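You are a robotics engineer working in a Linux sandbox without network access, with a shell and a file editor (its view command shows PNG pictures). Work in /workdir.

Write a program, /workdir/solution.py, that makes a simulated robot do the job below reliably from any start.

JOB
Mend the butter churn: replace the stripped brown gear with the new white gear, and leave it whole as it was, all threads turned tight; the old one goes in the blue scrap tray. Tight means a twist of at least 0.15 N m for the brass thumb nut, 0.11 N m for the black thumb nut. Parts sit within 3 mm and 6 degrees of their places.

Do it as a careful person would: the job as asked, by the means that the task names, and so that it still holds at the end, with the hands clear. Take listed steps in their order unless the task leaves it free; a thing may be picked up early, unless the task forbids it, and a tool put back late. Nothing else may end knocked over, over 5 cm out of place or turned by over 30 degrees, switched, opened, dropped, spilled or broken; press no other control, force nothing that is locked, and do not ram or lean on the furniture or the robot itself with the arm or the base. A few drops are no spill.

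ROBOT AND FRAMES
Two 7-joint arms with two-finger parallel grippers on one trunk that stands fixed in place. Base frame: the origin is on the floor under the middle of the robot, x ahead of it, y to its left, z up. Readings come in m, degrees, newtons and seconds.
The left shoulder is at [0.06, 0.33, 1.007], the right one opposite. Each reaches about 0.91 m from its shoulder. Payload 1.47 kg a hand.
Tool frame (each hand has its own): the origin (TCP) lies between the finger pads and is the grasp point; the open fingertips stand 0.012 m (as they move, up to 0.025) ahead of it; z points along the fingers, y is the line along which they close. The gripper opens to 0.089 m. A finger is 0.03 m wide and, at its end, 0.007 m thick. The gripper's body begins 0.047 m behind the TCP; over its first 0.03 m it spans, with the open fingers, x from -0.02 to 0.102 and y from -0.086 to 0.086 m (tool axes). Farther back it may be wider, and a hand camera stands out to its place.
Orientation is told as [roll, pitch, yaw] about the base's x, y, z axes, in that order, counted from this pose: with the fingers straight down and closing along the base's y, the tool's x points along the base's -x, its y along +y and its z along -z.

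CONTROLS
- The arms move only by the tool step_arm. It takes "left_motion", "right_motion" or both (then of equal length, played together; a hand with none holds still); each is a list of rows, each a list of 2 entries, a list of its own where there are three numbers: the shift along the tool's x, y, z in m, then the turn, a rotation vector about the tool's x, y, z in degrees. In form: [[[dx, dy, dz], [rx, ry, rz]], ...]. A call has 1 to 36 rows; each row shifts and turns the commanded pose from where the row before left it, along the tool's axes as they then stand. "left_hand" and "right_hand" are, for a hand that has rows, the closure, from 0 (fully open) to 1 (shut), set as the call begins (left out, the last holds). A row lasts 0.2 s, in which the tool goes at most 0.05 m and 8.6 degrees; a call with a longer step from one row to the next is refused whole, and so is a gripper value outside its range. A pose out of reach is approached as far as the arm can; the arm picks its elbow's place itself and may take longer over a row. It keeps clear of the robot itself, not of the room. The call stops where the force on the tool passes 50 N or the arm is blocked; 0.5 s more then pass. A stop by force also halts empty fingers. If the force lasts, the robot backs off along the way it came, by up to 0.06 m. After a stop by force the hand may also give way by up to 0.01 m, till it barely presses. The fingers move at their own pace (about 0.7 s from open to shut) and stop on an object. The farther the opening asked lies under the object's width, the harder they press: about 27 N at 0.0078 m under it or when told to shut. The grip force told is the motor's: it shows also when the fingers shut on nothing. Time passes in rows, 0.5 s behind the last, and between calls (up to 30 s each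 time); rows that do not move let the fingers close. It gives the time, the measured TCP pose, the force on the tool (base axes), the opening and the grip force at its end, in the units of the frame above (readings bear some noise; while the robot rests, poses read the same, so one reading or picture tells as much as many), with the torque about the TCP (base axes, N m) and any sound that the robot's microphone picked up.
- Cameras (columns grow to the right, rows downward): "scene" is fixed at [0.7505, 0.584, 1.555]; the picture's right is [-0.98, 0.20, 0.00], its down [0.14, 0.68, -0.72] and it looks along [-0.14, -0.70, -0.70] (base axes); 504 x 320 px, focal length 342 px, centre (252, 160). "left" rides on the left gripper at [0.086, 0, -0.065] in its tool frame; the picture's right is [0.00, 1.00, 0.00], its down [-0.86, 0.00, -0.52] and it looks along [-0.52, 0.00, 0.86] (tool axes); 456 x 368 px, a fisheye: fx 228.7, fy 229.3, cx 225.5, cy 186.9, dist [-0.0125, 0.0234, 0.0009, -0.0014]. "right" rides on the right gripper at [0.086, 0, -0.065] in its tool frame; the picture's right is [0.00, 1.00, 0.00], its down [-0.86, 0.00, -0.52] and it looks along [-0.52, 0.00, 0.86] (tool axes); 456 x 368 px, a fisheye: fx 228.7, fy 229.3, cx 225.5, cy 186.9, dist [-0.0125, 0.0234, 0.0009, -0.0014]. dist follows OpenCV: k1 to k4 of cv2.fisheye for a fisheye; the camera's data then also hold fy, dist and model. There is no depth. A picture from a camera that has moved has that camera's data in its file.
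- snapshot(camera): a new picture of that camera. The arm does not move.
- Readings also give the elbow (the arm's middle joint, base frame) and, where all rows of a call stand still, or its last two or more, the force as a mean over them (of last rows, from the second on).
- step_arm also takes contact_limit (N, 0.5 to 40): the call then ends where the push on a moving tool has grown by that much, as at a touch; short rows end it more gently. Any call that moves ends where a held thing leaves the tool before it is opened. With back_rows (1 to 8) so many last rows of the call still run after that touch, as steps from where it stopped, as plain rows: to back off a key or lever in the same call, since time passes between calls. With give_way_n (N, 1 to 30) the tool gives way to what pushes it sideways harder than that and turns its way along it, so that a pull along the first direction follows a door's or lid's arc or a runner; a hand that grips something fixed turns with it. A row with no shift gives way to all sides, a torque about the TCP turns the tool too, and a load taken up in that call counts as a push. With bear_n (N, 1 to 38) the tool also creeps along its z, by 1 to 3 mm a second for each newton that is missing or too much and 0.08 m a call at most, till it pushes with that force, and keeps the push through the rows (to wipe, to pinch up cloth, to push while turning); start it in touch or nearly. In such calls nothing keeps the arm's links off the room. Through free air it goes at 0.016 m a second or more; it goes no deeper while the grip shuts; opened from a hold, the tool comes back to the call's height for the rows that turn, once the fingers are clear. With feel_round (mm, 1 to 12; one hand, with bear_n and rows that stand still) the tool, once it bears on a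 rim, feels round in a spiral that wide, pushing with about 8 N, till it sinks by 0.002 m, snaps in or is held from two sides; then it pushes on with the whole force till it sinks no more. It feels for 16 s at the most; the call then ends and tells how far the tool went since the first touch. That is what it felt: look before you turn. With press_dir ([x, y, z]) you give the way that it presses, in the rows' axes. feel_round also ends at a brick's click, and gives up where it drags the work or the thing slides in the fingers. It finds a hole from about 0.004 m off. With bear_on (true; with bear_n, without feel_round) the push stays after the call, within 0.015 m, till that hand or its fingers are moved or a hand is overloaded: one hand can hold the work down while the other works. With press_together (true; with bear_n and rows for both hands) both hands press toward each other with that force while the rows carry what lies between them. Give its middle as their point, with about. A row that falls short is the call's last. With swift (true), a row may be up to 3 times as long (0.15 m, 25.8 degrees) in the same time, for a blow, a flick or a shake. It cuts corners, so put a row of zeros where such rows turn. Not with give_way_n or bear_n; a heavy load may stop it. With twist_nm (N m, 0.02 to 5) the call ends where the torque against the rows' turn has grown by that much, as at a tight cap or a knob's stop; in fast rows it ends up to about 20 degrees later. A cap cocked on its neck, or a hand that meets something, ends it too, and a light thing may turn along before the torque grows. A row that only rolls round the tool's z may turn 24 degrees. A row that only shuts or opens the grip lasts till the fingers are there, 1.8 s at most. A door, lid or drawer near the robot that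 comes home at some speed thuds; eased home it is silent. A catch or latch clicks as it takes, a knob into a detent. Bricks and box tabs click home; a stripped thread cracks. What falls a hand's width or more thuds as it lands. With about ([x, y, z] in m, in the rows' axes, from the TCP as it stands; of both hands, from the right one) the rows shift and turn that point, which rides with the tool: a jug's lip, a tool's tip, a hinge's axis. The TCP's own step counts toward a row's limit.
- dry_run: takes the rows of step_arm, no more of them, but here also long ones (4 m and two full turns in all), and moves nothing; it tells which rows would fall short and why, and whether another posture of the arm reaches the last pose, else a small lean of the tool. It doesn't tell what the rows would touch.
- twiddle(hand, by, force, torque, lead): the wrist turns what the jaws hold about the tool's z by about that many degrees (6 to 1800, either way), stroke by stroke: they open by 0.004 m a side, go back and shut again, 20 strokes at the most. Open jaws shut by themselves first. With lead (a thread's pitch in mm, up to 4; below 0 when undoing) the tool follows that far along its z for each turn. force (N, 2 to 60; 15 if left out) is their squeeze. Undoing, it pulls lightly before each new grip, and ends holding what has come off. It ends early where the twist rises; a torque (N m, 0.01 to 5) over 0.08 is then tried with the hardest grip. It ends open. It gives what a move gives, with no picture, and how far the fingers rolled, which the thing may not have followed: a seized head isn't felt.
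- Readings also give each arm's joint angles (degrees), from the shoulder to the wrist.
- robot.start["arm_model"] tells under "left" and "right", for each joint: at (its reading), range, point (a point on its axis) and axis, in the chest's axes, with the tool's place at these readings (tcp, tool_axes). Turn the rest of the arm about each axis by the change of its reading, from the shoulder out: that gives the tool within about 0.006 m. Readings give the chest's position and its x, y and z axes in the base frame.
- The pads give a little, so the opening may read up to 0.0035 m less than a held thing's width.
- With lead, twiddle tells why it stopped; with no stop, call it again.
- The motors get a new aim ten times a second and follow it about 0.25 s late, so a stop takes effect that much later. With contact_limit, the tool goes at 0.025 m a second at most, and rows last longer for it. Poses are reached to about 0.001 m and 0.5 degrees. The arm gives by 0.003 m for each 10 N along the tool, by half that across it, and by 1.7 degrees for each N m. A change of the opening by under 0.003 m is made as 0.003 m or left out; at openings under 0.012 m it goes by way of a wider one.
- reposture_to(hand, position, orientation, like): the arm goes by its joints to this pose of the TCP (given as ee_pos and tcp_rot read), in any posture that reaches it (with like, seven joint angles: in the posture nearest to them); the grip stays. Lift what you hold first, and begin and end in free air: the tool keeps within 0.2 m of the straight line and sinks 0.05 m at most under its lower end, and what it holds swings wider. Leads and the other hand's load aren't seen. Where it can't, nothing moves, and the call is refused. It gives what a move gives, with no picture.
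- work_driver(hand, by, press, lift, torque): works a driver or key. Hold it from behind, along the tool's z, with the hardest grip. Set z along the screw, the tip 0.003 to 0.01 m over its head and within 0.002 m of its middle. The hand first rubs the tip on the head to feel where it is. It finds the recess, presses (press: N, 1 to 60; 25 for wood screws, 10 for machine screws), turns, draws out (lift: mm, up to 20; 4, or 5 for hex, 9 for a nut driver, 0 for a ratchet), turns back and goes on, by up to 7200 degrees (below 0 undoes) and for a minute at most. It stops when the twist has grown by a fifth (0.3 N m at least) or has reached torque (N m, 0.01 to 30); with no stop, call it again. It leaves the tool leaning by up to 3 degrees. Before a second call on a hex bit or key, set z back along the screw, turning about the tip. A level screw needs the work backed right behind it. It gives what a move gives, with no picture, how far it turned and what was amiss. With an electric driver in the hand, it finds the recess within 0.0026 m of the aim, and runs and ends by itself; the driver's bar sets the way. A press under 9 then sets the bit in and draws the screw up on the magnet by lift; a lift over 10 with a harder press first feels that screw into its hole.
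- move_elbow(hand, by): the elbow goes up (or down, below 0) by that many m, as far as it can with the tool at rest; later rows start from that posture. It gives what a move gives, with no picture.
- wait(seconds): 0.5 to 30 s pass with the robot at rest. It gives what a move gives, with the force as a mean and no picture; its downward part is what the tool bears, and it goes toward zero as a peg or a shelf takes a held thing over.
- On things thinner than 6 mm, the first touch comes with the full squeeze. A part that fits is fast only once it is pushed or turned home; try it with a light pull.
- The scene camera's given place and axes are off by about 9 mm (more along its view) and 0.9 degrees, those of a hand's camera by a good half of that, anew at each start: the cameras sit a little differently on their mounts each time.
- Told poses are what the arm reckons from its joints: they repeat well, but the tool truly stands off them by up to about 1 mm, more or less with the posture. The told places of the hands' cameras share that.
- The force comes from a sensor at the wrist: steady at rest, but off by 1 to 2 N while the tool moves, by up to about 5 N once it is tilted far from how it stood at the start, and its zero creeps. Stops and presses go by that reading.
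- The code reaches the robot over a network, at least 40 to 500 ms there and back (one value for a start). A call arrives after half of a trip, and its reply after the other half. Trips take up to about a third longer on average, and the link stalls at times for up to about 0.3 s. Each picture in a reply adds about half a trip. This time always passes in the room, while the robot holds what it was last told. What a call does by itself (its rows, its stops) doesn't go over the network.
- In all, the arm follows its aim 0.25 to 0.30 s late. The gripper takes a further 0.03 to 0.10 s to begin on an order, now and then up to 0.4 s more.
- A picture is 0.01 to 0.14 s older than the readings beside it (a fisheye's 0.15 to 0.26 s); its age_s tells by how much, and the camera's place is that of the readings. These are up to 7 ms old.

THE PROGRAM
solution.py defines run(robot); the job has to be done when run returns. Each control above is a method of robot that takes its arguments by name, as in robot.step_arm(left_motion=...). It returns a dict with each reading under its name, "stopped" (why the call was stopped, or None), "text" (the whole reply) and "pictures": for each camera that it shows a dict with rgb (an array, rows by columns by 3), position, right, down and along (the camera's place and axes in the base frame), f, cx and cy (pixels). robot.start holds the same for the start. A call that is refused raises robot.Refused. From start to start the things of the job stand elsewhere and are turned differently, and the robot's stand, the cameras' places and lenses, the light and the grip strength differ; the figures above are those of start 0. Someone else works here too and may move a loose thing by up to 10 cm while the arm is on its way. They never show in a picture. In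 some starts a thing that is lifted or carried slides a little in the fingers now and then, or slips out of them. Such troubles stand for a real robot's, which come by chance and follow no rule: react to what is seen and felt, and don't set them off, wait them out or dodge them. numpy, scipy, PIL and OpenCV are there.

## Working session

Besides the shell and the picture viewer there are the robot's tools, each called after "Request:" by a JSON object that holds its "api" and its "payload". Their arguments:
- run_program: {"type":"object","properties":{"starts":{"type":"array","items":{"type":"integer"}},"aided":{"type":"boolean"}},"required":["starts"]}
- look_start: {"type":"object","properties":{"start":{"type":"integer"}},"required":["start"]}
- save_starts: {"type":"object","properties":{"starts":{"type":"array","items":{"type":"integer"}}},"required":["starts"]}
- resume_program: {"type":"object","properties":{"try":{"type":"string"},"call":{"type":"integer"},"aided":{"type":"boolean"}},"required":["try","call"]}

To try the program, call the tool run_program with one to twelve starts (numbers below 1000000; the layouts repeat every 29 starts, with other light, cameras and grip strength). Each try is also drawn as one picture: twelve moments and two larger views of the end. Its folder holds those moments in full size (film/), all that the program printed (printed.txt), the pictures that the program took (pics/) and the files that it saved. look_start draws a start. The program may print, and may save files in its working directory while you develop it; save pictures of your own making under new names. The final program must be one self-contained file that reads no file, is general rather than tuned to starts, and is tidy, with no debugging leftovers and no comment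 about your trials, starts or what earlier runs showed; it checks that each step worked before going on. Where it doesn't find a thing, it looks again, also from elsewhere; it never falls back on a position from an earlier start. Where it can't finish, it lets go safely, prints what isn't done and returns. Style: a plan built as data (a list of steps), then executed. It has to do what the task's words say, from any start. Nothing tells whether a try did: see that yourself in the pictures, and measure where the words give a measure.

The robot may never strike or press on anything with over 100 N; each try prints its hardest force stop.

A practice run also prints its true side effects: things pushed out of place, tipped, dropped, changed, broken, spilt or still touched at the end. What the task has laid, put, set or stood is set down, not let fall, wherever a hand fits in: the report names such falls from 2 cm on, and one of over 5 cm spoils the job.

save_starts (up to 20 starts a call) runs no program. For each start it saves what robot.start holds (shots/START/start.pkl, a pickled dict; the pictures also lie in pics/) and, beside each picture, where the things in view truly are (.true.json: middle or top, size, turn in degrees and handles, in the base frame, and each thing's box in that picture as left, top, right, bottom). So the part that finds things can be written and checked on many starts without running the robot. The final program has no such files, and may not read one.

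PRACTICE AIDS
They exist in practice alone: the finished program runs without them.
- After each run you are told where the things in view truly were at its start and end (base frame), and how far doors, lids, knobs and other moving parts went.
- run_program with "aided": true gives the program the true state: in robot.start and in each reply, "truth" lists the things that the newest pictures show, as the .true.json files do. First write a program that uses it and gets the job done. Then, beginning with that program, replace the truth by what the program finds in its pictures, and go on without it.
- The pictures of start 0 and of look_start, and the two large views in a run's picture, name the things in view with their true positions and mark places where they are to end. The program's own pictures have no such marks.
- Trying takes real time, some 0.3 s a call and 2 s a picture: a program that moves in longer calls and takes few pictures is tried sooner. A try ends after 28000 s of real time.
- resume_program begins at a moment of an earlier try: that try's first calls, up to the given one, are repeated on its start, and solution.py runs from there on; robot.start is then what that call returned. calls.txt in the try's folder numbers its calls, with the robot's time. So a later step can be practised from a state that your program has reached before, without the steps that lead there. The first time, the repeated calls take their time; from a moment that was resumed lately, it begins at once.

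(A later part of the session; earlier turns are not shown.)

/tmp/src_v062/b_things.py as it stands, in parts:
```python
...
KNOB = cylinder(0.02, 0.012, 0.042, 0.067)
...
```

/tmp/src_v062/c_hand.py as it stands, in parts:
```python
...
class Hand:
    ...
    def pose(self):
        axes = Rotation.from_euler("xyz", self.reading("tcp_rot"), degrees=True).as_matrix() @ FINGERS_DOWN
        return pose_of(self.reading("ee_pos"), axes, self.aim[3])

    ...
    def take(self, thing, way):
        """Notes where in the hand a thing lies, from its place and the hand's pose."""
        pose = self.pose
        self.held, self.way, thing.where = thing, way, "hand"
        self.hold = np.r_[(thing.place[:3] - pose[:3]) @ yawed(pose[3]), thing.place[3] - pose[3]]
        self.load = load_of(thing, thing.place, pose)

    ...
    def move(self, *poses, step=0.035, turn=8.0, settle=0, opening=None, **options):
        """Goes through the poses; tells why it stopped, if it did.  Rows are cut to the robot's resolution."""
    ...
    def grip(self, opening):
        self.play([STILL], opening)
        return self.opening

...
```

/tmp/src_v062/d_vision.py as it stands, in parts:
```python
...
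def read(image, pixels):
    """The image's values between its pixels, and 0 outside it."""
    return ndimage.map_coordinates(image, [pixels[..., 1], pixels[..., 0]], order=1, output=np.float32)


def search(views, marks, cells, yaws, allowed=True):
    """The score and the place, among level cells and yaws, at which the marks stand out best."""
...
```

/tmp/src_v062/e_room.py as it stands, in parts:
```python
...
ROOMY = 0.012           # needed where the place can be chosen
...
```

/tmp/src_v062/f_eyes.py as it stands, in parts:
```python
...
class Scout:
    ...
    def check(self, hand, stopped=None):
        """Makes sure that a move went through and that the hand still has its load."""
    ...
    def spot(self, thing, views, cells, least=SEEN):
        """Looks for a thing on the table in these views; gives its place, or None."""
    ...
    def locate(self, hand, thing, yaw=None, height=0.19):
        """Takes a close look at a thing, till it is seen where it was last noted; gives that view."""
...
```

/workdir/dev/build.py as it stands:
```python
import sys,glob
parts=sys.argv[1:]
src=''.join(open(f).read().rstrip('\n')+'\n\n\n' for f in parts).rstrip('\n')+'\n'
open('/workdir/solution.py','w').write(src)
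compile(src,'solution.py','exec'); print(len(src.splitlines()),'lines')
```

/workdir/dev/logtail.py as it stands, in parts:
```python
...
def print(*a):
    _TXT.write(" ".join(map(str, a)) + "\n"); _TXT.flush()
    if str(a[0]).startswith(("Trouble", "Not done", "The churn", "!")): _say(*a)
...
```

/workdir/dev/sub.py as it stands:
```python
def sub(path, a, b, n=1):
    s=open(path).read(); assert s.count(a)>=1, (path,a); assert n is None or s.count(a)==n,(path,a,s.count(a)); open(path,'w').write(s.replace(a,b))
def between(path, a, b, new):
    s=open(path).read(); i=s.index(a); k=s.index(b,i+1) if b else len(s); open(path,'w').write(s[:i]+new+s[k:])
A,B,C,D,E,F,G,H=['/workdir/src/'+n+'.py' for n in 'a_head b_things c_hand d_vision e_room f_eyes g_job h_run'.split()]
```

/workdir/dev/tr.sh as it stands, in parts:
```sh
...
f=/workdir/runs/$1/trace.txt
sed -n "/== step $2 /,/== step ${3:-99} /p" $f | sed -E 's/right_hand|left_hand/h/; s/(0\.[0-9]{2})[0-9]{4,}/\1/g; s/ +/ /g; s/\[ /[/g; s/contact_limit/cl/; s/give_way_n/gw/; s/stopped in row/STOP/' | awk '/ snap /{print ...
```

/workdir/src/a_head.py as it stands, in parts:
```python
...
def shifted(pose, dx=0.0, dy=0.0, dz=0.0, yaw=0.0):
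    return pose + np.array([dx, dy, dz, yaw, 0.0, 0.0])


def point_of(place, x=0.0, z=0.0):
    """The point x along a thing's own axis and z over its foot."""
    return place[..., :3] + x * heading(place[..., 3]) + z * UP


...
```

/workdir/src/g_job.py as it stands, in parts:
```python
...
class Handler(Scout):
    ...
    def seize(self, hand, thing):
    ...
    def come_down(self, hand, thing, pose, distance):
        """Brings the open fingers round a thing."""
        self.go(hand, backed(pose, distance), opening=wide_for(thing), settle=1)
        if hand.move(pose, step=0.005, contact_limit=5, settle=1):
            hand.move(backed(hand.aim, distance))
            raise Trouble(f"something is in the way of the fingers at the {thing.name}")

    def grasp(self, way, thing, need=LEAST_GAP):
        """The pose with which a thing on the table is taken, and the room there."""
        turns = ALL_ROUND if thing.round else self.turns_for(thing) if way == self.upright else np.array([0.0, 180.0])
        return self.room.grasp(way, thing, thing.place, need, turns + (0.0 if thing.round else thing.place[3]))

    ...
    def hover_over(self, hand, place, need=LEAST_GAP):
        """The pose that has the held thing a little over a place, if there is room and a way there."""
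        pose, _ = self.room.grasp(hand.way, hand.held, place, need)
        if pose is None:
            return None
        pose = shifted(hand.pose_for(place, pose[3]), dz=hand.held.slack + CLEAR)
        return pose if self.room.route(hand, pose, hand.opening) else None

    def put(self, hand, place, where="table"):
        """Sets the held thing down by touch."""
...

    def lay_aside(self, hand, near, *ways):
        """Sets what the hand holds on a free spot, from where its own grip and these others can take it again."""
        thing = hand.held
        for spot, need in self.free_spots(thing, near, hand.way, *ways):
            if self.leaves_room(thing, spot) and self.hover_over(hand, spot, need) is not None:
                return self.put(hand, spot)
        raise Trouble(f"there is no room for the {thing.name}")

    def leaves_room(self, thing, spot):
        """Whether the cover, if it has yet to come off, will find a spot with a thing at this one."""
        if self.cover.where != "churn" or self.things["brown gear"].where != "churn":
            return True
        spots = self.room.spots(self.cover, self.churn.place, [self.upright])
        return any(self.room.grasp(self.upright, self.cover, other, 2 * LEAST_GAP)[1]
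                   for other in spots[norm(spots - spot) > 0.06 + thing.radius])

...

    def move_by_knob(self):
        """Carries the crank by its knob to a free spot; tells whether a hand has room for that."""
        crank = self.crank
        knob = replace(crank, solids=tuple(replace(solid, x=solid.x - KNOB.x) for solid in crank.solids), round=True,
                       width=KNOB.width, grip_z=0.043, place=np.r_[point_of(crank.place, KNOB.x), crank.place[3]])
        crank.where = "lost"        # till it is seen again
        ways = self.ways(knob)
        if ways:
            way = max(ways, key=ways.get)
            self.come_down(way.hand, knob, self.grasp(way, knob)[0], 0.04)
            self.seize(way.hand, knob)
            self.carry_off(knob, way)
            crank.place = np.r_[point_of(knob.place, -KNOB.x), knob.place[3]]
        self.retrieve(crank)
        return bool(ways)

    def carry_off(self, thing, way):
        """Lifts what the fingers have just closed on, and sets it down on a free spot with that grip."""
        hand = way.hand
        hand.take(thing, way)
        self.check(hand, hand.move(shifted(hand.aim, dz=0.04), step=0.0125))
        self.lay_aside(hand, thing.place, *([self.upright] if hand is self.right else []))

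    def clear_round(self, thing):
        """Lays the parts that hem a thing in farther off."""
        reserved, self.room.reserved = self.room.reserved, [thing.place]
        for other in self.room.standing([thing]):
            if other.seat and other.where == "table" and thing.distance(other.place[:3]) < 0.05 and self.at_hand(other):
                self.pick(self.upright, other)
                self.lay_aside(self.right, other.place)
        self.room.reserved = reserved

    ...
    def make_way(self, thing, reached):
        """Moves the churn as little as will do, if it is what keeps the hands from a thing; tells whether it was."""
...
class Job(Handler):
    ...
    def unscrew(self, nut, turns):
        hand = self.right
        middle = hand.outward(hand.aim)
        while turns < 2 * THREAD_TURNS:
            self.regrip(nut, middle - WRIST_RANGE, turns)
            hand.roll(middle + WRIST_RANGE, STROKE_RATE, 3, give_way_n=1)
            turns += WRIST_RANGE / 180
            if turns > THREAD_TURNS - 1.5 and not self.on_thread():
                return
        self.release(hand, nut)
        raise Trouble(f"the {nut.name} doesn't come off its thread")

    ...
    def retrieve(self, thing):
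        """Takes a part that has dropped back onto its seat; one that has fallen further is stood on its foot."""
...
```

View /tmp/m.png

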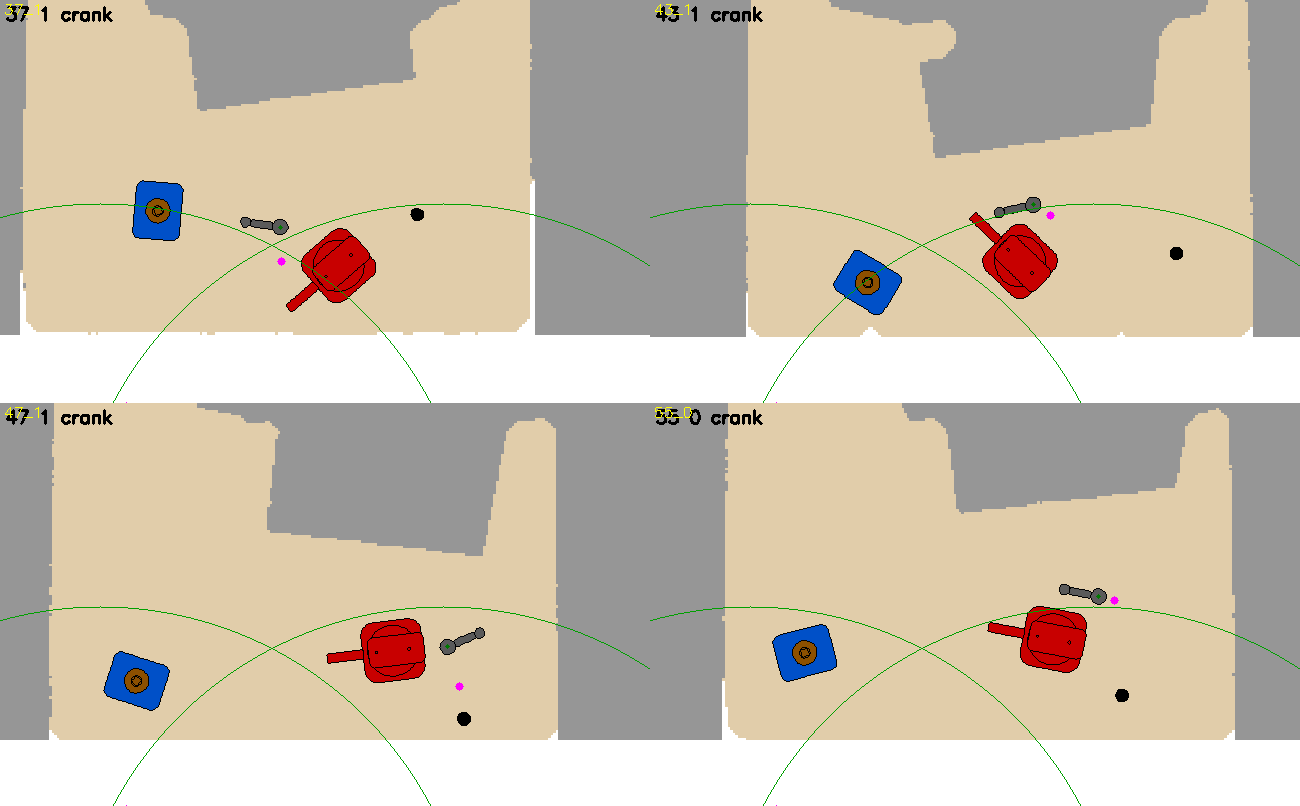

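```bash
cd /workdir && python3 - <<'EOF'
exec(open('dev/sub.py').read())
between(G,'    def move_by_knob(self):','    def clear_round(self, thing):','''    def move_by_knob(self):
        """Carries the crank by its knob to where its hub can be taken; tells whether a hand had room for that."""
        def frees_hub(place):
            crank.place = np.r_[point_of(place, -KNOB.x), place[3]]
            return self.ways(crank, need=ROOMY)

        crank = self.crank
        knob = replace(crank, solids=tuple(replace(solid, x=solid.x - KNOB.x) for solid in crank.solids), round=True,
                       width=KNOB.width, grip_z=0.043, place=np.r_[point_of(crank.place, KNOB.x), crank.place[3]])
        crank.where = "lost"        # till it is seen again
        if not self.ways(knob):
            self.make_way(knob, lambda: self.ways(knob, need=ROOMY))
        ways = self.ways(knob)
        if ways:
            way = max(ways, key=ways.get)
            self.come_down(way.hand, knob, self.grasp(way, knob)[0], 0.04)
            self.seize(way.hand, knob)
            self.carry_off(knob, way, frees_hub)
        self.retrieve(crank)
        return bool(ways)

    def carry_off(self, thing, way, suits=None):
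        """Lifts what the fingers have just closed on, and sets it down on a free spot with that grip."""
        hand = way.hand
        hand.take(thing, way)
        self.check(hand, hand.move(shifted(hand.aim, dz=0.04), step=0.0125))
        self.lay_aside(hand, thing.place, *([self.upright] if hand is self.right else []), suits=suits)

''')
sub(G,'''    def lay_aside(self, hand, near, *ways):''','''    def lay_aside(self, hand, near, *ways, suits=None):''')
sub(G,'''            if self.leaves_room(thing, spot) and self.hover_over(hand, spot, need) is not None:
                return self.put(hand, spot)
''','''            pose = self.hover_over(hand, spot, need) if self.leaves_room(thing, spot) else None
            if pose is not None and (suits is None or suits(np.r_[spot[:3], pose[3] + hand.hold[3]])):
                return self.put(hand, spot)
''')
EOF
awk 'length>120' src/*.py; time timeout 575 python3 dev/byjar.py 2 crank; grep -c knob1 /tmp/byjar.txt; grep -c knob0 /tmp/byjar.txt
```

```text
crank 0 of 58
52
0
real	4m16.032s
user	8m22.901s
sys	0m2.030s
```

```bash
cd /workdir && cat > dev/knobtail.py <<'EOF'
# ---- development only: forces the grip by the knob
def _knobbing(job):
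    job.locate(job.right, job.crank, height=0.16)
    print("! before", job.crank.place)
    job.move_by_knob()
    print("! after", job.crank.place, job.crank.where)
PLAN = PLAN[:6] + [("knob", _knobbing), ("knob", _knobbing)] + PLAN[13:]
EOF
python3 dev/build.py src/*.py dev/logtail.py dev/knobtail.py
(for p in "brass nut" "cover" "white gear"; do python3 dev/byjar.py 2 "$p"; done > /tmp/byjar_more.txt 2>&1 &)
```

```text
1903 lines
```

Request:
{"api": "run_program", "payload": {"starts": [1039,346,347], "aided": true}}

```text
start 1039: the program ran to its end; ended at 611 s after 242 calls; force stops 0; side effects: none; picture: runs/063_start1039/film.png
truly, at the start (base frame, m): butter churn middle [0.675, -0.023, 0.855], turned -110.0 degrees; new white gear middle [0.848, 0.102, 0.77], turned 49.0 degrees; gear cover middle [0.662, -0.06, 0.917], turned -110.0 degrees; churn crank middle [0.643, -0.113, 0.963], turned -110.0 degrees; brass thumb nut middle [0.675, -0.024, 0.929], turned -110.0 degrees; black thumb nut middle [0.653, -0.083, 0.969], turned -110.0 degrees; stripped brown gear middle [0.653, -0.083, 0.93], turned -110.0 degrees; churn scrap top [0.662, 0.238, 0.744], turned -57.0 degrees
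truly, at the end (base frame, m): butter churn middle [0.674, -0.045, 0.855], turned -98.0 degrees; new white gear middle [0.848, 0.102, 0.77], turned 49.0 degrees; gear cover middle [0.668, -0.084, 0.917], turned -98.0 degrees; churn crank middle [0.661, -0.14, 0.964], turned -99.0 degrees; brass thumb nut middle [0.674, -0.047, 0.929], turned -98.0 degrees; black thumb nut middle [0.665, -0.109, 0.969], turned 161.0 degrees; stripped brown gear middle [0.665, -0.109, 0.93], turned -99.0 degrees; churn scrap top [0.662, 0.238, 0.744], turned -57.0 degrees
! before [  0.7593  -0.3691   0.7391 139.6737]
! after [ 0.7712 -0.4344  0.7391 99.8495] table
! before [ 0.7712 -0.4344  0.7391 99.5184]
! after [ 0.7714 -0.4347  0.7391 99.4388] table
The churn is mended.

start 346: the program ran to its end; ended at 534 s after 214 calls; force stops 0; side effects: none; picture: runs/063_start346/film.png
truly, at the start (base frame, m): butter churn middle [0.668, -0.201, 0.855], turned -102.0 degrees; new white gear middle [0.709, -0.418, 0.77], turned 15.0 degrees; gear cover middle [0.66, -0.239, 0.917], turned -102.0 degrees; churn crank middle [0.648, -0.294, 0.963], turned -102.0 degrees; brass thumb nut middle [0.668, -0.202, 0.929], turned -102.0 degrees; black thumb nut middle [0.655, -0.264, 0.969], turned -102.0 degrees; stripped brown gear middle [0.655, -0.264, 0.93], turned -102.0 degrees; churn scrap top [0.649, 0.173, 0.744], turned -116.0 degrees
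truly, at the end (base frame, m): butter churn middle [0.669, -0.202, 0.855], turned -102.0 degrees; new white gear middle [0.709, -0.418, 0.77], turned 15.0 degrees; gear cover middle [0.661, -0.241, 0.917], turned -102.0 degrees; churn crank middle [0.649, -0.296, 0.963], turned -104.0 degrees; brass thumb nut middle [0.669, -0.204, 0.929], turned -102.0 degrees; black thumb nut middle [0.655, -0.265, 0.969], turned 168.0 degrees; stripped brown gear middle [0.656, -0.265, 0.93], turned -104.0 degrees; churn scrap top [0.649, 0.173, 0.744], turned -116.0 degrees
! before [  0.6416   0.0194   0.7394 209.7661]
! after [  0.6695   0.0531   0.7394 210.1222] table
! before [  0.6693   0.0532   0.7394 210.31  ]
! after [  0.6687   0.0531   0.7394 210.6892] table
The churn is mended.

start 347: the program ran to its end; ended at 477 s after 210 calls; force stops 0; side effects: none; picture: runs/063_start347/film.png
truly, at the start (base frame, m): butter churn middle [0.642, -0.115, 0.855], turned -111.0 degrees; new white gear middle [0.794, -0.173, 0.77], turned 41.0 degrees; gear cover middle [0.627, -0.152, 0.917], turned -111.0 degrees; churn crank middle [0.606, -0.205, 0.963], turned -111.0 degrees; brass thumb nut middle [0.641, -0.117, 0.929], turned -111.0 degrees; black thumb nut middle [0.618, -0.175, 0.969], turned -111.0 degrees; stripped brown gear middle [0.618, -0.175, 0.93], turned -111.0 degrees; churn scrap top [0.651, 0.206, 0.744], turned -117.0 degrees
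truly, at the end (base frame, m): butter churn middle [0.642, -0.117, 0.855], turned -113.0 degrees; new white gear middle [0.794, -0.173, 0.77], turned 41.0 degrees; gear cover middle [0.626, -0.153, 0.917], turned -113.0 degrees; churn crank middle [0.604, -0.205, 0.964], turned -114.0 degrees; brass thumb nut middle [0.641, -0.118, 0.929], turned -113.0 degrees; black thumb nut middle [0.616, -0.176, 0.969], turned 172.0 degrees; stripped brown gear middle [0.617, -0.177, 0.93], turned -114.0 degrees; churn scrap top [0.651, 0.206, 0.744], turned -117.0 degrees
! before [  0.7137  -0.4903   0.7411 169.8079]
! after [  0.7327  -0.5285   0.7411 159.4135] table
! before [  0.7326  -0.5287   0.7411 159.3245]
! after [  0.7317  -0.5291   0.7411 159.2001] table
The churn is mended.
```

```bash
cd /workdir && grep -n "snap\|== step\|note churn" runs/063_start1039/trace.txt | cut -c1-230 | grep -o "^[0-9]*:\(== step.*\|   note churn.*\|#[0-9]* snap [0-9]* [a-z_>]*\)\|\[buttec[^]]*\][^]]*\]" | paste -sd' ' | sed 's/ \([0-9]*:\)/\n\1/g' | cut -c1-200 | tail -60; cat /tmp/byjar_more.txt
```

```text
1:== step 0 get_ready ()
4:== step 1 survey ()
6:#4 snap 0 attempt>survey>overview>snap [buttec [0.675 -0.023 0.855] -110 0]
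8:#6 snap 1 attempt>survey>overview>snap [buttec [0.675 -0.023 0.855] -110 0]
10:#8 snap 2 attempt>survey>overview>snap [buttec [0.675 -0.023 0.855] -110 0]
12:   note churn [  0.665  -0.05    0.749 247.5  ]
14:   note churn [  0.6642  -0.0555   0.7416 250.3562]
19:== step 2 take_measure ()
22:#10 snap 3 take_measure>calibrate>locate>snap [buttec [0.675 -0.023 0.855] -110 0]
26:   note churn [  0.6651  -0.0535   0.7416 250.4517]
29:#12 snap 4 take_measure>calibrate>locate>snap [buttec [0.675 -0.023 0.855] -110 0]
33:   note churn [  0.6654  -0.0571   0.7416 250.3655]
36:#14 snap 5 take_measure>calibrate>locate>snap [buttec [0.675 -0.023 0.855] -110 0]
40:   note churn [  0.6661  -0.0552   0.7416 250.395 ]
43:#16 snap 6 take_measure>calibrate>locate>snap [buttec [0.675 -0.023 0.855] -110 0]
47:   note churn [  0.6647  -0.0555   0.7416 249.991 ]
49:   note churn [  0.665   -0.0559   0.7422 251.0601]
57:   note churn [  0.665   -0.0559   0.7391 251.0881]
64:#22 snap 7 take_measure>read_crank>locate>snap [buttec [0.675 -0.023 0.855] -110 0]
68:   note churn [  0.6651  -0.0556   0.7391 251.0646]
71:== step 3 reserve_spot ()
72:== step 4 remove ('black nut',)
75:#24 snap 8 remove>take_off>locate>snap [buttec [0.675 -0.023 0.855] -110 0]
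79:   note churn [  0.6651  -0.0555   0.7391 251.077 ]
150:== step 5 remove ('crank',)
153:#91 snap 9 take_off>read_crank>locate>snap [buttec [0.672 -0.042 0.855] -98 0]
157:   note churn [  0.6685  -0.0766   0.7391 263.0433]
160:#93 snap 10 take_off>read_crank>locate>snap [buttec [0.672 -0.042 0.855] -98 0]
164:   note churn [  0.6681  -0.0766   0.7391 262.9741]
179:#103 snap 11 attempt>locate>snap [buttec [0.672 -0.042 0.855] -98 0]
196:#113 snap 12 retrieve>lie_of>locate>snap [buttec [0.672 -0.042 0.855] -98 0]
205:#115 snap 13 attempt>locate>snap [buttec [0.672 -0.042 0.855] -98 0]
222:#125 snap 14 retrieve>lie_of>locate>snap [buttec [0.672 -0.042 0.855] -98 0]
229:== step 13 install ('crank',)
232:#127 snap 15 install>square_gear>locate>snap [buttec [0.672 -0.042 0.855] -98 0]
236:   note churn [  0.6681  -0.0763   0.7391 263.0829]
245:#134 snap 16 hand_on>pick>locate>snap [buttec [0.672 -0.042 0.855] -98 0]
261:#144 snap 17 attempt>install>locate>snap [buttec [0.672 -0.042 0.855] -98 0]
265:   note churn [  0.668   -0.0765   0.7391 263.0367]
268:#146 snap 18 install>pick>locate>snap [buttec [0.672 -0.042 0.855] -98 0]
281:   note churn [  0.6683  -0.0763   0.7391 263.0367]
290:== step 14 install ('black nut',)
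293:#161 snap 19 attempt>install>locate>snap [buttec [0.672 -0.042 0.855] -98 0]
297:   note churn [  0.668   -0.0762   0.7391 263.0972]
300:#163 snap 20 install>pick>locate>snap [buttec [0.672 -0.042 0.855] -98 0]
376:   note churn [  0.6696  -0.0806   0.7391 263.0972]
385:== step 15 restore_churn ()
386:== step 16 point_crank ()
389:#240 snap 21 point_crank>read_crank>locate>snap [buttec [0.674 -0.045 0.855] -98 0]
393:   note churn [  0.6703  -0.0796   0.7391 262.7193]
396:== step 17 clear_hands ()
brass nut 1 of 58
31/1 [ 0.662 -0.258 23.779] gap 0.012 churn [ 0.72 -0.35] [brass:r45/10] screw on the brass nut: the right hand has no clear way 10s
cover 8 of 58
30/1 [  0.752  -0.091 180.623] gap 0.025 churn [ 0.7 -0.2] [] fit the cover: the cover cant be brought where it has to go 11s
31/0 [  0.829  -0.299 242.183] gap 0.005 churn [ 0.72 -0.35] [] fit the cover: the cover cant be brought where it has to go 7s
38/1 [ 0.691 -0.133  0.762] gap 0.007 churn [ 0.72 -0.28] [churn[ 0.04 -0.05  0.  ], cover:r45/17, cover:r16/27, cover:r16/27, cover:r16/27] fit the cover: the right hand cant get at the cover 6s
44/1 [  0.574  -0.037 225.716] gap 0.022 churn [ 0.65 -0.17] [cover:l45/12] fit the cover: the left hand has no clear way 8s
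46/0 [ 0.826 -0.14  98.125] gap 0.021 churn [ 0.72 -0.2 ] [] fit the cover: the cover cant be brought where it has to go 8s
47/0 [  0.699  -0.348 167.465] gap 0.015 churn [ 0.7  -0.23] [] fit the cover: the cover cant be brought where it has to go 12s
55/0 [ 0.8  -0.34 78.61] gap 0.011 churn [ 0.72 -0.25] [] fit the cover: the cover cant be brought where it has to go 9s
58/0 [  0.641  -0.114 188.855] gap 0.005 churn [ 0.62 -0.22] [] fit the cover: the cover cant be brought where it has to go 10s
white gear 0 of 58
```

```bash
cd /workdir && sed -n 80,150p runs/063_start1039/trace.txt | cut -c1-250 | sed 's/give_way_n/gw/; s/right_hand/rh/' | grep -v "^   " | cut -c1-235
```

```text
#25 t60 r go>travel>move 5r {} p[ 0.6546 -0.0858  1.0127] r[   0.1    0.1 -155.6] F[0.  0.2 0.3] T[-0.03  0.    0.01] w0.012 j3 19.2 
#26 t61 r take_off>feel_top>grip 1r {'rh': 0.8648648648648649} p[ 0.6544 -0.0855  1.0126] r[   0.1    0.1 -155.5] F[0.  0.1 0.3] T[-0.02  0.    0.01] w0.012 j3 19.2 
#27 t64 r feel_top>feel>move 17r {'contact_limit': 2.5} p[ 0.6549 -0.0855  1.0006] r[   0.1    0.  -155.6] F[-0.1  0.2  0.8] T[-0.03  0.    0.  ] w0.012 j3 19.1 stopped in row 12 (right hand): the force on the tool changed by as mu
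#28 t65 r take_off>feel_top>move 1r {} p[ 0.6549 -0.0856  1.0124] r[   0.1    0.  -155.5] F[ 0.   0.4 -0.1] T[-0.06  0.01  0.  ] w0.012 j3 19.0 
#29 t69 r go>travel>move 12r {'rh': 0.42567567567567566} p[ 0.6551 -0.0858  1.0078] r[  0.   -0.2 137.5] F[0.1 0.4 0.3] T[-0.05  0.01  0.  ] w0.0508 j3 7.8 
#30 t71 r take_off>come_down>move 5r {'contact_limit': 5} p[ 0.6551 -0.0854  0.9878] r[  0.1  -0.2 137.5] F[0.  0.2 0.2] T[-0.02  0.    0.01] w0.0508 j3 7.8 
#31 t73 r take_off>seize>comply 6r {'gw': 1, 'rh': 1.0} p[ 0.6548 -0.0856  0.9879] r[  0.   -0.1 137.1] F[-0.2 -0.2  0.4] T[-0.04  0.    0.07] w0.0248 j3 7.7 
#32 t74 r unscrew>regrip>grip 1r {'rh': 0.5833333333333333} p[ 0.6548 -0.0856  0.988 ] r[  0.   -0.1 137.1] F[0.2 0.2 0.3] T[-0.03  0.03  0.02] w0.0367 j3 7.7 
#33 t76 r unscrew>regrip>move 1r {} p[ 0.6547 -0.0855  0.9891] r[  0.   -0.1 137.1] F[0.2 0.  0.1] T[0.   0.03 0.01] w0.0367 j3 7.7 
#34 t77 r unscrew>regrip>roll 4r {} p[ 0.6543 -0.0859  0.9896] r[ 0.1  0.  47.4] F[0.2 0.2 0.2] T[-0.02  0.03  0.01] w0.0367 j3 -7.5 
#35 t79 r unscrew>regrip>move 3r {} p[ 0.6543 -0.0858  0.9897] r[ 0.1  0.  47.7] F[0.  0.2 0.4] T[-0.03  0.01  0.01] w0.0367 j3 -7.4 
#36 t81 r regrip>seize>comply 6r {'gw': 1, 'rh': 1.0} p[ 0.6542 -0.0857  0.9897] r[ 0.2  0.  47.6] F[-0.5  0.9  0.3] T[-0.03  0.05 -0.04] w0.0248 j3 -7.4 
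#37 t89 r take_off>unscrew>roll 36r {'gw': 1} p[ 0.6546 -0.0873  0.9913] r[ 0.2  0.  -2.7] F[ 0.6 -0.6  0.4] T[-0.02  0.05 -0.01] w0.0248 j3 39.8 
#38 t90 r unscrew>regrip>grip 1r {'rh': 0.5833333333333333} p[ 0.6546 -0.0873  0.9913] r[ 0.1  0.  -2.7] F[0.2 0.3 0.4] T[-0.04  0.04  0.01] w0.0367 j3 39.7 
#39 t92 r unscrew>regrip>move 1r {} p[ 0.6544 -0.0873  0.9897] r[ 0.2  0.  -2.7] F[0.2 0.1 0.1] T[-0.01  0.02  0.  ] w0.0367 j3 39.7 
#40 t95 r unscrew>regrip>roll 14r {} p[ 0.654  -0.0868  0.9898] r[-0.1  0.  47.2] F[0.2 0.2 0.4] T[-0.02  0.02 -0.01] w0.0367 j3 -12.3 
#41 t97 r unscrew>regrip>move 3r {} p[ 0.654  -0.0872  0.9895] r[-0.1  0.  47.5] F[0.1 0.3 0.3] T[-0.05  0.01  0.  ] w0.0367 j3 -12.2 
#42 t99 r regrip>seize>comply 6r {'gw': 1, 'rh': 1.0} p[ 0.6542 -0.0874  0.9895] r[-0.1  0.  47.5] F[ 0.8 -0.2  0.3] T[-0.05  0.    0.01] w0.0248 j3 -12.2 
#43 t107 r take_off>unscrew>roll 36r {'gw': 1} p[ 0.6552 -0.0885  0.9912] r[-0.2  0.  -2.7] F[ 2.5 -0.1  0.1] T[0.04 0.03 0.  ] w0.0244 j3 36.1 
#44 t108 r unscrew>regrip>grip 1r {'rh': 0.5833333333333333} p[ 0.6548 -0.088   0.9913] r[-0.2  0.  -2.7] F[0.1 0.1 0.2] T[-0.02  0.02  0.01] w0.0367 j3 36.1 
#45 t109 r unscrew>regrip>move 1r {} p[ 0.6546 -0.0882  0.9903] r[-0.3  0.  -2.7] F[0.2 0.3 0.3] T[-0.05  0.02  0.01] w0.0367 j3 36.1 
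#46 t113 r unscrew>regrip>roll 14r {} p[ 0.6549 -0.0887  0.9908] r[ 0.   0.4 46.8] F[0.1 0.3 0.5] T[-0.04  0.    0.  ] w0.0367 j3 -15.2 
#47 t114 r unscrew>regrip>move 3r {} p[ 0.6538 -0.0883  0.9905] r[ 0.1  0.5 47.1] F[0.3 0.3 0.1] T[-0.06  0.05  0.01] w0.0367 j3 -15.1 
#48 t117 r regrip>seize>comply 6r {'gw': 1, 'rh': 1.0} p[ 0.6546 -0.0897  0.9902] r[-0.2  0.1 47.1] F[ 0.9 -0.3  0.2] T[-0.07  0.05 -0.01] w0.0248 j3 -15.1 
#49 t125 r take_off>unscrew>roll 36r {'gw': 1} p[ 0.6559 -0.0913  0.9919] r[ 0.   0.8 -2.4] F[ 1.3 -1.8  0.1] T[ 0.08  0.02 -0.01] w0.0248 j3 34.1 
#50 t126 r unscrew>regrip>grip 1r {'rh': 0.5833333333333333} p[ 0.6555 -0.0899  0.9919] r[ 0.   0.8 -2.5] F[0.2 0.5 0. ] T[-0.07  0.03  0.  ] w0.0367 j3 34.1 
#51 t127 r unscrew>regrip>move 1r {} p[ 0.6556 -0.09    0.992 ] r[ 0.   0.8 -2.5] F[0.3 0.4 0. ] T[-0.06  0.04  0.01] w0.0367 j3 34.1 
#52 t131 r unscrew>regrip>roll 14r {} p[ 0.6553 -0.0898  0.9918] r[ 0.6  0.7 47.2] F[0.4 0.6 0.3] T[-0.09  0.06  0.01] w0.0367 j3 -16.6 
#53 t133 r unscrew>regrip>move 3r {} p[ 0.6539 -0.0911  0.992 ] r[ 0.1  0.  47.2] F[0.1 0.2 0.3] T[-0.03  0.02  0.  ] w0.0367 j3 -16.8 
#54 t135 r regrip>seize>comply 6r {'gw': 1, 'rh': 1.0} p[ 0.6564 -0.0924  0.9919] r[ 0.   0.  47.1] F[ 0.6 -2.   0.3] T[-0.09  0.   -0.03] w0.0248 j3 -16.8 
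#55 t143 r take_off>unscrew>roll 36r {'gw': 1} p[ 0.657  -0.0945  0.9934] r[ 0.   0.1 -2.5] F[ 2.6 -0.6  0. ] T[ 0.   -0.01 -0.01] w0.0248 j3 32.8 
#56 t144 r unscrew>regrip>grip 1r {'rh': 0.5833333333333333} p[ 0.6563 -0.0932  0.9934] r[-0.1  0.6 -2.5] F[0.3 0.6 0.1] T[-0.09  0.04 -0.01] w0.0372 j3 32.7 
#57 t145 r unscrew>regrip>move 1r {} p[ 0.6562 -0.0932  0.9923] r[-0.1  0.6 -2.5] F[0.3 0.3 0.4] T[-0.04  0.04  0.01] w0.0372 j3 32.7 
#58 t149 r unscrew>regrip>roll 14r {} p[ 0.6566 -0.0939  0.9921] r[ 0.4  0.4 47.1] F[0.3 0.4 0.2] T[-0.07  0.05  0.  ] w0.0372 j3 -17.6 
#59 t150 r unscrew>regrip>move 3r {} p[ 0.6565 -0.0944  0.9925] r[ 0.1 -0.1 47.4] F[0.  0.4 0.1] T[-0.06  0.01  0.  ] w0.0372 j3 -17.6 
#60 t153 r regrip>seize>comply 6r {'gw': 1, 'rh': 1.0} p[ 0.6577 -0.0957  0.9925] r[ 0.2 -0.1 47.3] F[ 0.9 -0.5  0.3] T[-0.07  0.08 -0.01] w0.0248 j3 -17.6 
#61 t161 r take_off>unscrew>roll 36r {'gw': 1} p[ 0.6593 -0.0979  0.9942] r[ 0.   0.  -2.8] F[ 0.9 -2.  -0.3] T[ 0.02  0.   -0.01] w0.0248 j3 32.0 
#62 t162 r unscrew>regrip>grip 1r {'rh': 0.5833333333333333} p[ 0.6593 -0.0968  0.9939] r[ 0.   0.  -2.8] F[0.3 0.3 0.1] T[-0.04  0.06  0.01] w0.0376 j3 32.0 
#63 t163 r unscrew>regrip>move 1r {} p[ 0.6593 -0.0969  0.9939] r[ 0.   0.  -2.9] F[0.4 0.4 0.2] T[-0.05  0.07  0.01] w0.0376 j3 32.0 
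#64 t167 r unscrew>regrip>roll 14r {} p[ 0.6588 -0.0959  0.994 ] r[ 0.   0.3 47.4] F[0.2 0.5 0. ] T[-0.06  0.04  0.  ] w0.0376 j3 -18.1 
#65 t168 r unscrew>regrip>move 3r {} p[ 0.6575 -0.0979  0.9937] r[ 0.   0.3 47.4] F[0.2 0.5 0.3] T[-0.07  0.05 -0.01] w0.0376 j3 -18.1 
#66 t171 r regrip>seize>comply 6r {'gw': 1, 'rh': 1.0} p[ 0.6592 -0.0999  0.9941] r[ 0.   0.4 47.3] F[ 1.4 -1.8  0.7] T[-0.1   0.08 -0.02] w0.0248 j3 -18.1 
#67 t179 r take_off>unscrew>roll 36r {'gw': 1} p[ 0.661  -0.1047  0.9957] r[-0.2  0.6 -2.6] F[-0.3 -2.1  0.5] T[ 0.03  0.09 -0.03] w0.0248 j3 31.5 
#68 t181 r on_thread>feel>move 15r {'contact_limit': 3.5} p[ 0.6605 -0.1039  0.996 ] r[-0.4  0.7 -2.7] F[-1.2 -2.2 -1.6] T[-0.09  0.13  0.  ] w0.0248 j3 31.4 stopped in row 6 (right hand): the force on the tool changed by as muc
#69 t182 r unscrew>on_thread>move 1r {} p[ 0.6604 -0.1036  0.9961] r[-0.4  0.6 -2.7] F[ 0.1 -2.3  0.2] T[-0.08  0.11  0.  ] w0.0248 j3 31.4 
#70 t183 r unscrew>regrip>grip 1r {'rh': 0.5833333333333333} p[ 0.6601 -0.1027  0.9962] r[-0.4  0.6 -2.7] F[0.3 0.3 0.1] T[-0.05  0.04  0.  ] w0.0367 j3 31.4 
#71 t184 r unscrew>regrip>move 1r {} p[ 0.6599 -0.1028  0.994 ] r[-0.4  0.6 -2.7] F[0.5 0.6 0.3] T[-0.09  0.08  0.  ] w0.0367 j3 31.4 
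#72 t188 r unscrew>regrip>roll 14r {} p[ 0.6603 -0.1026  0.9933] r[ 0.4  0.6 47.3] F[ 0.5  0.5 -0.1] T[-0.1   0.08  0.01] w0.0367 j3 -18.5 
#73 t190 r unscrew>regrip>move 3r {} p[ 0.6593 -0.1032  0.9932] r[ 0.1  0.2 47.2] F[0.2 0.2 0.4] T[-0.03  0.02  0.  ] w0.0367 j3 -18.6 
#74 t192 r regrip>seize>comply 6r {'gw': 1, 'rh': 1.0} p[ 0.6611 -0.1063  0.9937] r[ 0.1  0.2 47.1] F[ 0.8 -2.   0.3] T[-0.06  0.1  -0.03] w0.0248 j3 -18.6 
#75 t200 r take_off>unscrew>roll 36r {'gw': 1} p[ 0.6619 -0.1084  0.9952] r[ 0.3  0.2 -2.4] F[ 0.5 -2.3  0.3] T[-0.04  0.04  0.03] w0.0248 j3 31.4 
#76 t202 r on_thread>feel>move 15r {'contact_limit': 3.5} p[ 0.6619 -0.1083  0.9952] r[ 0.3  0.3 -2.4] F[-0.3 -1.9 -1.4] T[-0.02  0.1  -0.01] w0.0248 j3 31.4 stopped in row 6 (right hand): the force on the tool changed by as muc
#77 t203 r unscrew>on_thread>move 1r {} p[ 0.6619 -0.1083  0.9952] r[ 0.3  0.2 -2.4] F[ 0.2 -2.3  0.1] T[-0.02  0.1   0.01] w0.0248 j3 31.4 
#78 t204 r unscrew>regrip>grip 1r {'rh': 0.5833333333333333} p[ 0.6617 -0.1073  0.9956] r[ 0.3  0.2 -2.4] F[0.2 0.4 0.3] T[-0.06  0.04 -0.01] w0.0367 j3 31.4 
#79 t205 r unscrew>regrip>move 1r {} p[ 0.6617 -0.1073  0.9956] r[ 0.3  0.2 -2.4] F[0.4 0.4 0.3] T[-0.06  0.07  0.  ] w0.0367 j3 31.4 
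#80 t209 r unscrew>regrip>roll 14r {} p[ 0.6616 -0.1082  0.9945] r[ 0.1  0.2 47. ] F[0.4 0.5 0.1] T[-0.08  0.06  0.  ] w0.0367 j3 -18.8 
#81 t210 r unscrew>regrip>move 3r {} p[ 0.6615 -0.1079  0.9947] r[ 0.1  0.2 47.3] F[0.3 0.6 0.2] T[-0.09  0.06  0.  ] w0.0367 j3 -18.7 
#82 t213 r regrip>seize>comply 6r {'gw': 1, 'rh': 1.0} p[ 0.6625 -0.1088  0.995 ] r[ 0.1  0.2 47.3] F[1.  0.2 0.3] T[-0.06  0.08 -0.02] w0.0248 j3 -18.7 
#83 t221 r take_off>unscrew>roll 36r {'gw': 1} p[ 0.6621 -0.1078  0.9961] r[-0.7  0.9 -2.9] F[-0.2 -2.1  0.2] T[-0.12  0.09  0.  ] w0.0248 j3 30.8 
#84 t225 r on_thread>feel>move 15r {'contact_limit': 3.5} p[ 0.6622 -0.1077  1.0066] r[-0.6  0.9 -2.9] F[0.3 0.3 0.2] T[-0.04  0.05  0.  ] w0.0248 j3 30.7 
#85 t226 r take_off>feel>move 2r {'contact_limit': 8} p[ 0.6623 -0.1069  1.0126] r[-0.6  0.9 -2.8] F[ 0.5  0.5 -0.3] T[-0.06  0.07  0.01] w0.0248 j3 30.6 
#86 t235 r go>travel>move 30r {} p[ 0.6709 -0.3708  0.7953] r[   0.    -0.1 -179.9] F[0.3 0.6 0.3] T[-0.09  0.06  0.01] w0.0248 j3 -0.2 
#87 t238 r put>feel>move 12r {'contact_limit': 3} p[ 0.6713 -0.3706  0.7656] r[   0.    -0.1 -179.9] F[0.3 0.5 0.7] T[-0.07  0.06  0.  ] w0.0248 j3 -0.2 stopped in row 10 (right hand): the force on the tool changed by as mu
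#88 t240 r put>release>grip 1r {'rh': 0.42567567567567566} p[ 0.6703 -0.3707  0.7646] r[   0.    -0.1 -179.9] F[0.4 0.4 0.4] T[-0.06  0.06  0.  ] w0.0517 j3 -0.2 
#89 t241 r put>release>move 1r {} p[ 0.6698 -0.3707  0.7952] r[   0.    -0.2 -179.9] F[0.4 0.5 0. ] T[-0.07  0.06  0.  ] w0.0517 j3 -0.2 
== step 5 remove ('crank',)
```

```bash
cd /workdir && ls runs/062_start1039 runs/062_start1039/film | head -40; cat dev/slides.py dev/check.py | head -60; ls runs | wc -l
```

```text
runs/062_start1039:
calls.txt
film
film.png
pics
printed.txt
solution.py

runs/062_start1039/film:
00_0s.png
01_46s.png
02_69s.png
03_125s.png
04_181s.png
05_235s.png
06_334s.png
07_421s.png
08_579s.png
09_816s.png
10_907s.png
11_1008s.png
exec(open('/workdir/dev/env.py').read())
N={"white gear": "new white gear", "brown gear": "stripped brown gear", "cover": "gear cover", "crank": "churn crank", "brass nut": "brass thumb nut", "black nut": "black thumb nut"}
T=make_things()
for s,d in logs(sys.argv[1]):
    out=[]
    for e in d['log']:
        if e['held'] and tr(e,N[e['held']]):
            t=tr(e,N[e['held']]); th=T[e['held']]; p=e['pose']
            c=np.array(t['centre']); rel=(c-p[:3])@yawed(p[3])
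            exp=e['hold'][:3]+[0,0,th.height/2]
            if th.name=='crank': exp=exp+0.031*heading(e['hold'][3])
            out.append(f"{e['held'][:5]} {np.round((rel-exp)*1000).astype(int)} t{t['tilt']}".replace('  ',' '))
    print(s,*out,sep=' | ')
import glob,re,sys,numpy as np
for f in sorted(glob.glob(f'/workdir/runs/{sys.argv[1]}*/trace.txt')):
    T=[];out=[];step=0;feel={}
    for l in open(f):
        if l.startswith('== step'): step=int(l.split()[2])
        if 'tighten>roll' in l: T.append(float(re.search(r' T\[([^\]]*)\]',l).group(1).split()[2]))
        if l.startswith('   tighten'):
            idle=float(re.search(r"'idle', (?:np.float64\()?(-?[\d.]+)",l).group(1)); t=np.sort(np.array(T)-idle)
            out.append(f"{l.split(chr(39))[1][:5]} {t[-2]:.2f}/{t[-1]:.2f} n{len(t)}"); T=[]
        if l.startswith('   feel_top') and step>7: feel[l.split("'")[1]]=re.search(r"(-?[\d.]+)\)*\s*$",l).group(1)
    print(f.split('/')[-2],' | '.join(out),' above:',*feel.values())
208
```

```bash
cd /workdir && cat > dev/drift.py <<'EOF'
import glob,re,sys,numpy as np
rows=[]
for f in sorted(glob.glob('/workdir/runs/*/trace.txt')):
    run=f.split('/')[-2]
    if int(run[:3])<int(sys.argv[1]): continue
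    P=[]; moved=False
    for l in open(f):
        if 'shift_churn' in l: moved=True
        m=re.search(r'\[buttec \[([^\]]*)\] (-?\d+)',l)
        if m: P.append(np.r_[np.array(m.group(1).split(),float)[:2],float(m.group(2))])
    if len(P)>5 and not moved:
        d=P[-1]-P[0]; rows.append((round(1000*np.hypot(*d[:2])),int((d[2]+180)%360-180),run,int(run.split('start')[1])%29,P[0][:2]))
print(len(rows)); 
for r in sorted(rows,key=lambda r:-r[0])[:14]: print(r)
print(np.percentile([r[0] for r in rows],[50,75,90,95]),np.percentile([abs(r[1]) for r in rows],[50,75,90,95,100]))
print([r[:3] for r in rows if r[3]==24])
EOF
python3 dev/drift.py 36
```

```text
53
(38, -38, '038_start88', 1, array([ 0.71 , -0.173]))
(22, 12, '063_start1039', 24, array([ 0.675, -0.023]))
(8, -5, '052_start167', 22, array([ 0.679, -0.031]))
(4, -6, '048_start136', 20, array([ 0.69 , -0.098]))
(4, -3, '048_start139', 23, array([ 0.632, -0.097]))
(4, -2, '052_start166', 21, array([ 0.67 , -0.144]))
(3, 0, '052_start150', 5, array([ 0.688, -0.192]))
(3, 0, '061_start1028', 13, array([ 0.66 , -0.048]))
(2, -2, '048_start122', 6, array([ 0.699, -0.197]))
(2, -1, '048_start126', 10, array([ 0.67 , -0.117]))
(2, -2, '063_start347', 28, array([ 0.642, -0.115]))
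(1, -1, '037_start84', 26, array([ 0.724, -0.221]))
(1, 0, '038_start87', 0, array([ 0.626, -0.189]))
(1, 1, '038_start89', 2, array([ 0.741, -0.33 ]))
[0.  1.  3.8 5.6] [ 0.   1.   2.   5.4 38. ]
[(0, 0, '048_start140'), (1, -2, '052_start169'), (22, 12, '063_start1039')]
```

```bash
cd /workdir && python3 - <<'EOF'
import re,glob,numpy as np
for f in sorted(glob.glob('runs/*/trace.txt')):
    last=None; own=False; step=''
    for l in open(f):
        if l.startswith('== step'): step=l.strip()
        m0=re.match(r'#\d+ t\d+ \w (\S+)',l)
        if m0 and any(k in m0.group(1) for k in('churn','unscrew','screw_down','start_thread','tighten','make_way')): own=m0.group(1)
        m=re.search(r'\[buttec \[([^\]]*)\] (-?\d+)',l)
        if m:
            p=np.r_[np.array(m.group(1).split(),float)[:2],float(m.group(2))]
            if last is not None and np.hypot(*(p-last)[:2])>0.007 and 'shift_churn' not in str(own): print(f.split('/')[1],step,(p-last).round(3),own)
            last=p; own=False
EOF
```

```text
028_start60 == step 6 remove ('cover',) [-1.0e-03  1.4e-02  8.0e+00] take_off>unscrew>roll
028_start62 == step 6 remove ('cover',) [-5.e-03  9.e-03  7.e+00] take_off>unscrew>roll
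033_start84 == step 14 point_crank () [ 2.6e-02 -5.6e-02 -6.7e+01] screw_down>tighten>roll
038_start88 == step 8 install ('white gear',) [-1.9e-02 -1.5e-02 -3.7e+01] False
038_start88 == step 8 install ('white gear',) [-0.015 -0.002 -2.   ] False
052_start167 == step 2 take_measure () [ 2.e-03 -7.e-03 -4.e+00] False
053_start146  [8.e-03 2.e-03 2.e+01] False
063_start1039 == step 5 remove ('crank',) [-3.0e-03 -1.9e-02  1.2e+01] take_off>unscrew>roll
```

```bash
cd /workdir && sed -n 19,72p runs/052_start167/trace.txt | grep -v "^   \(fit\|search\)" | cut -c1-215
```

```text
== step 2 take_measure ()
   elbow 0.161
#9 t21 r locate>go>move 9r {} p[ 0.5887 -0.0949  1.158 ] r[   0.1    0.  -155.6] F[ 0.1  0.2 -0.2] T[-0.04  0.01 -0.01] w0.0889 j3 25.2 
#10 snap 3 take_measure>calibrate>locate>snap [buttec [0.679 -0.031 0.855] -113 0] [whiteg [0.737 -0.224 0.77] -172 0] [gearc [0.664 -0.068 0.917] -113 0] [churnc [0.641 -0.119 0.963] -113 3] [thumbn [0.679 -0.033 0
   note churn [  0.6677  -0.0519   0.7459 247.0933]
   elbow 0.165
#11 t25 r locate>go>move 14r {} p[0.6404 0.0022 1.0465] r[-11.8   2.1 124.5] F[ 0.1 -0.1 -0.2] T[0.02 0.01 0.  ] w0.0889 j3 13.6 
#12 snap 4 take_measure>calibrate>locate>snap [buttec [0.679 -0.031 0.855] -113 0] [whiteg [0.737 -0.224 0.77] -172 0] [gearc [0.664 -0.068 0.917] -113 0] [churnc [0.641 -0.119 0.963] -113 3] [thumbn [0.679 -0.033 0
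   note churn [  0.6745  -0.0632   0.7459 246.9472]
   elbow 0.159
#13 t28 r locate>go>move 13r {} p[ 0.6114 -0.095   1.0679] r[   0.1    0.3 -156.8] F[ 0.2  0.3 -0.2] T[-0.04  0.04 -0.01] w0.0889 j3 26.9 
#14 snap 5 take_measure>calibrate>locate>snap [buttec [0.679 -0.031 0.855] -113 0] [whiteg [0.737 -0.224 0.77] -172 0] [gearc [0.664 -0.068 0.917] -113 0] [churnc [0.641 -0.119 0.963] -113 3] [thumbn [0.679 -0.033 0
   note churn [  0.668   -0.0543   0.7459 247.2976]
   elbow 0.139
#15 t32 r locate>go>move 14r {} p[ 0.6947 -0.1184  1.0459] r[ 11.7   2.  -75.5] F[ 0.1  0.1 -0.1] T[-0.02  0.01 -0.01] w0.0889 j3 36.9 
#16 snap 6 take_measure>calibrate>locate>snap [buttec [0.679 -0.031 0.855] -113 0] [whiteg [0.737 -0.224 0.77] -172 0] [gearc [0.664 -0.068 0.917] -113 0] [churnc [0.641 -0.119 0.963] -113 3] [thumbn [0.679 -0.033 0
   note churn [  0.657   -0.0596   0.7459 247.3582]
   note churn [  0.6688  -0.0555   0.691  249.801 ]
   elbow 0.14
#17 t34 r feel_top>go>move 6r {} p[ 0.6576 -0.0852  0.9725] r[  0.    0.1 -75.4] F[ 0.   0.  -0.1] T[-0.01  0.01  0.  ] w0.0889 j3 34.8 
#18 t36 r take_measure>feel_top>grip 1r {'right_hand': 0.8648648648648649} p[ 0.6562 -0.0866  0.9752] r[ -0.3  -0.3 -75.4] F[-5.4 -3.2  4.2] T[-0.27  0.17  0.  ] w0.0304 j3 34.6 
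#19 t37 r feel_top>feel>move 27r {'contact_limit': 2.5} p[ 0.6558 -0.0871  0.9749] r[ -0.6  -0.5 -75.4] F[-4.4 -2.4  1.4] T[-0.15  0.13 -0.01] w0.0304 j3 34.5 stopped in row 3 (right hand): the force on the tool cha
#20 t38 r take_measure>feel_top>move 1r {} p[ 0.658  -0.0855  0.9762] r[ -0.2   0.1 -76. ] F[-6.3 -4.7  4.7] T[-0.41  0.39  0.01] w0.0304 j3 34.5 
   note churn [  0.6676  -0.058    0.713  248.2383]
   note tray [ 0.62   0.205  0.713 67.5  ]
   note white gear [ 0.76  -0.23   0.713  0.   ]
#21 t41 r locate>go>grip 1r {'right_hand': 0.43243243243243246} p[ 0.657  -0.086   0.9757] r[ -0.1   0.  -75.9] F[ 0.2  0.2 -0.3] T[-0.02  0.03 -0.01] w0.0499 j3 34.6 
   elbow 0.141
#22 t45 r locate>go>move 19r {} p[ 0.6051 -0.0383  1.0123] r[ -1.    0.4 158.5] F[0.2 0.1 0. ] T[-0.01  0.03  0.  ] w0.0499 j3 15.1 
#23 snap 7 take_measure>read_crank>locate>snap [buttec [0.681 -0.038 0.855] -117 0] [whiteg [0.737 -0.224 0.77] -172 0] [gearc [0.663 -0.073 0.917] -117 0] [churnc [0.637 -0.123 0.963] -118 3] [thumbn [0.68 -0.04 0.
   note churn [  0.6701  -0.0658   0.713  244.1436]
== step 3 remove ('black nut',)
   elbow 0.16
#24 t48 r locate>go>move 9r {} p[ 0.6066 -0.0969  1.0145] r[   0.1    0.  -156.6] F[0.1 0.2 0. ] T[-0.03  0.04 -0.01] w0.0499 j3 20.5 
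#25 snap 8 remove>take_off>locate>snap [buttec [0.681 -0.038 0.855] -117 0] [whiteg [0.737 -0.224 0.77] -172 0] [gearc [0.663 -0.073 0.917] -117 0] [churnc [0.637 -0.123 0.963] -118 3] [thumbn [0.68 -0.04 0.929] -11
   note churn [  0.6666  -0.0639   0.713  243.9786]
```

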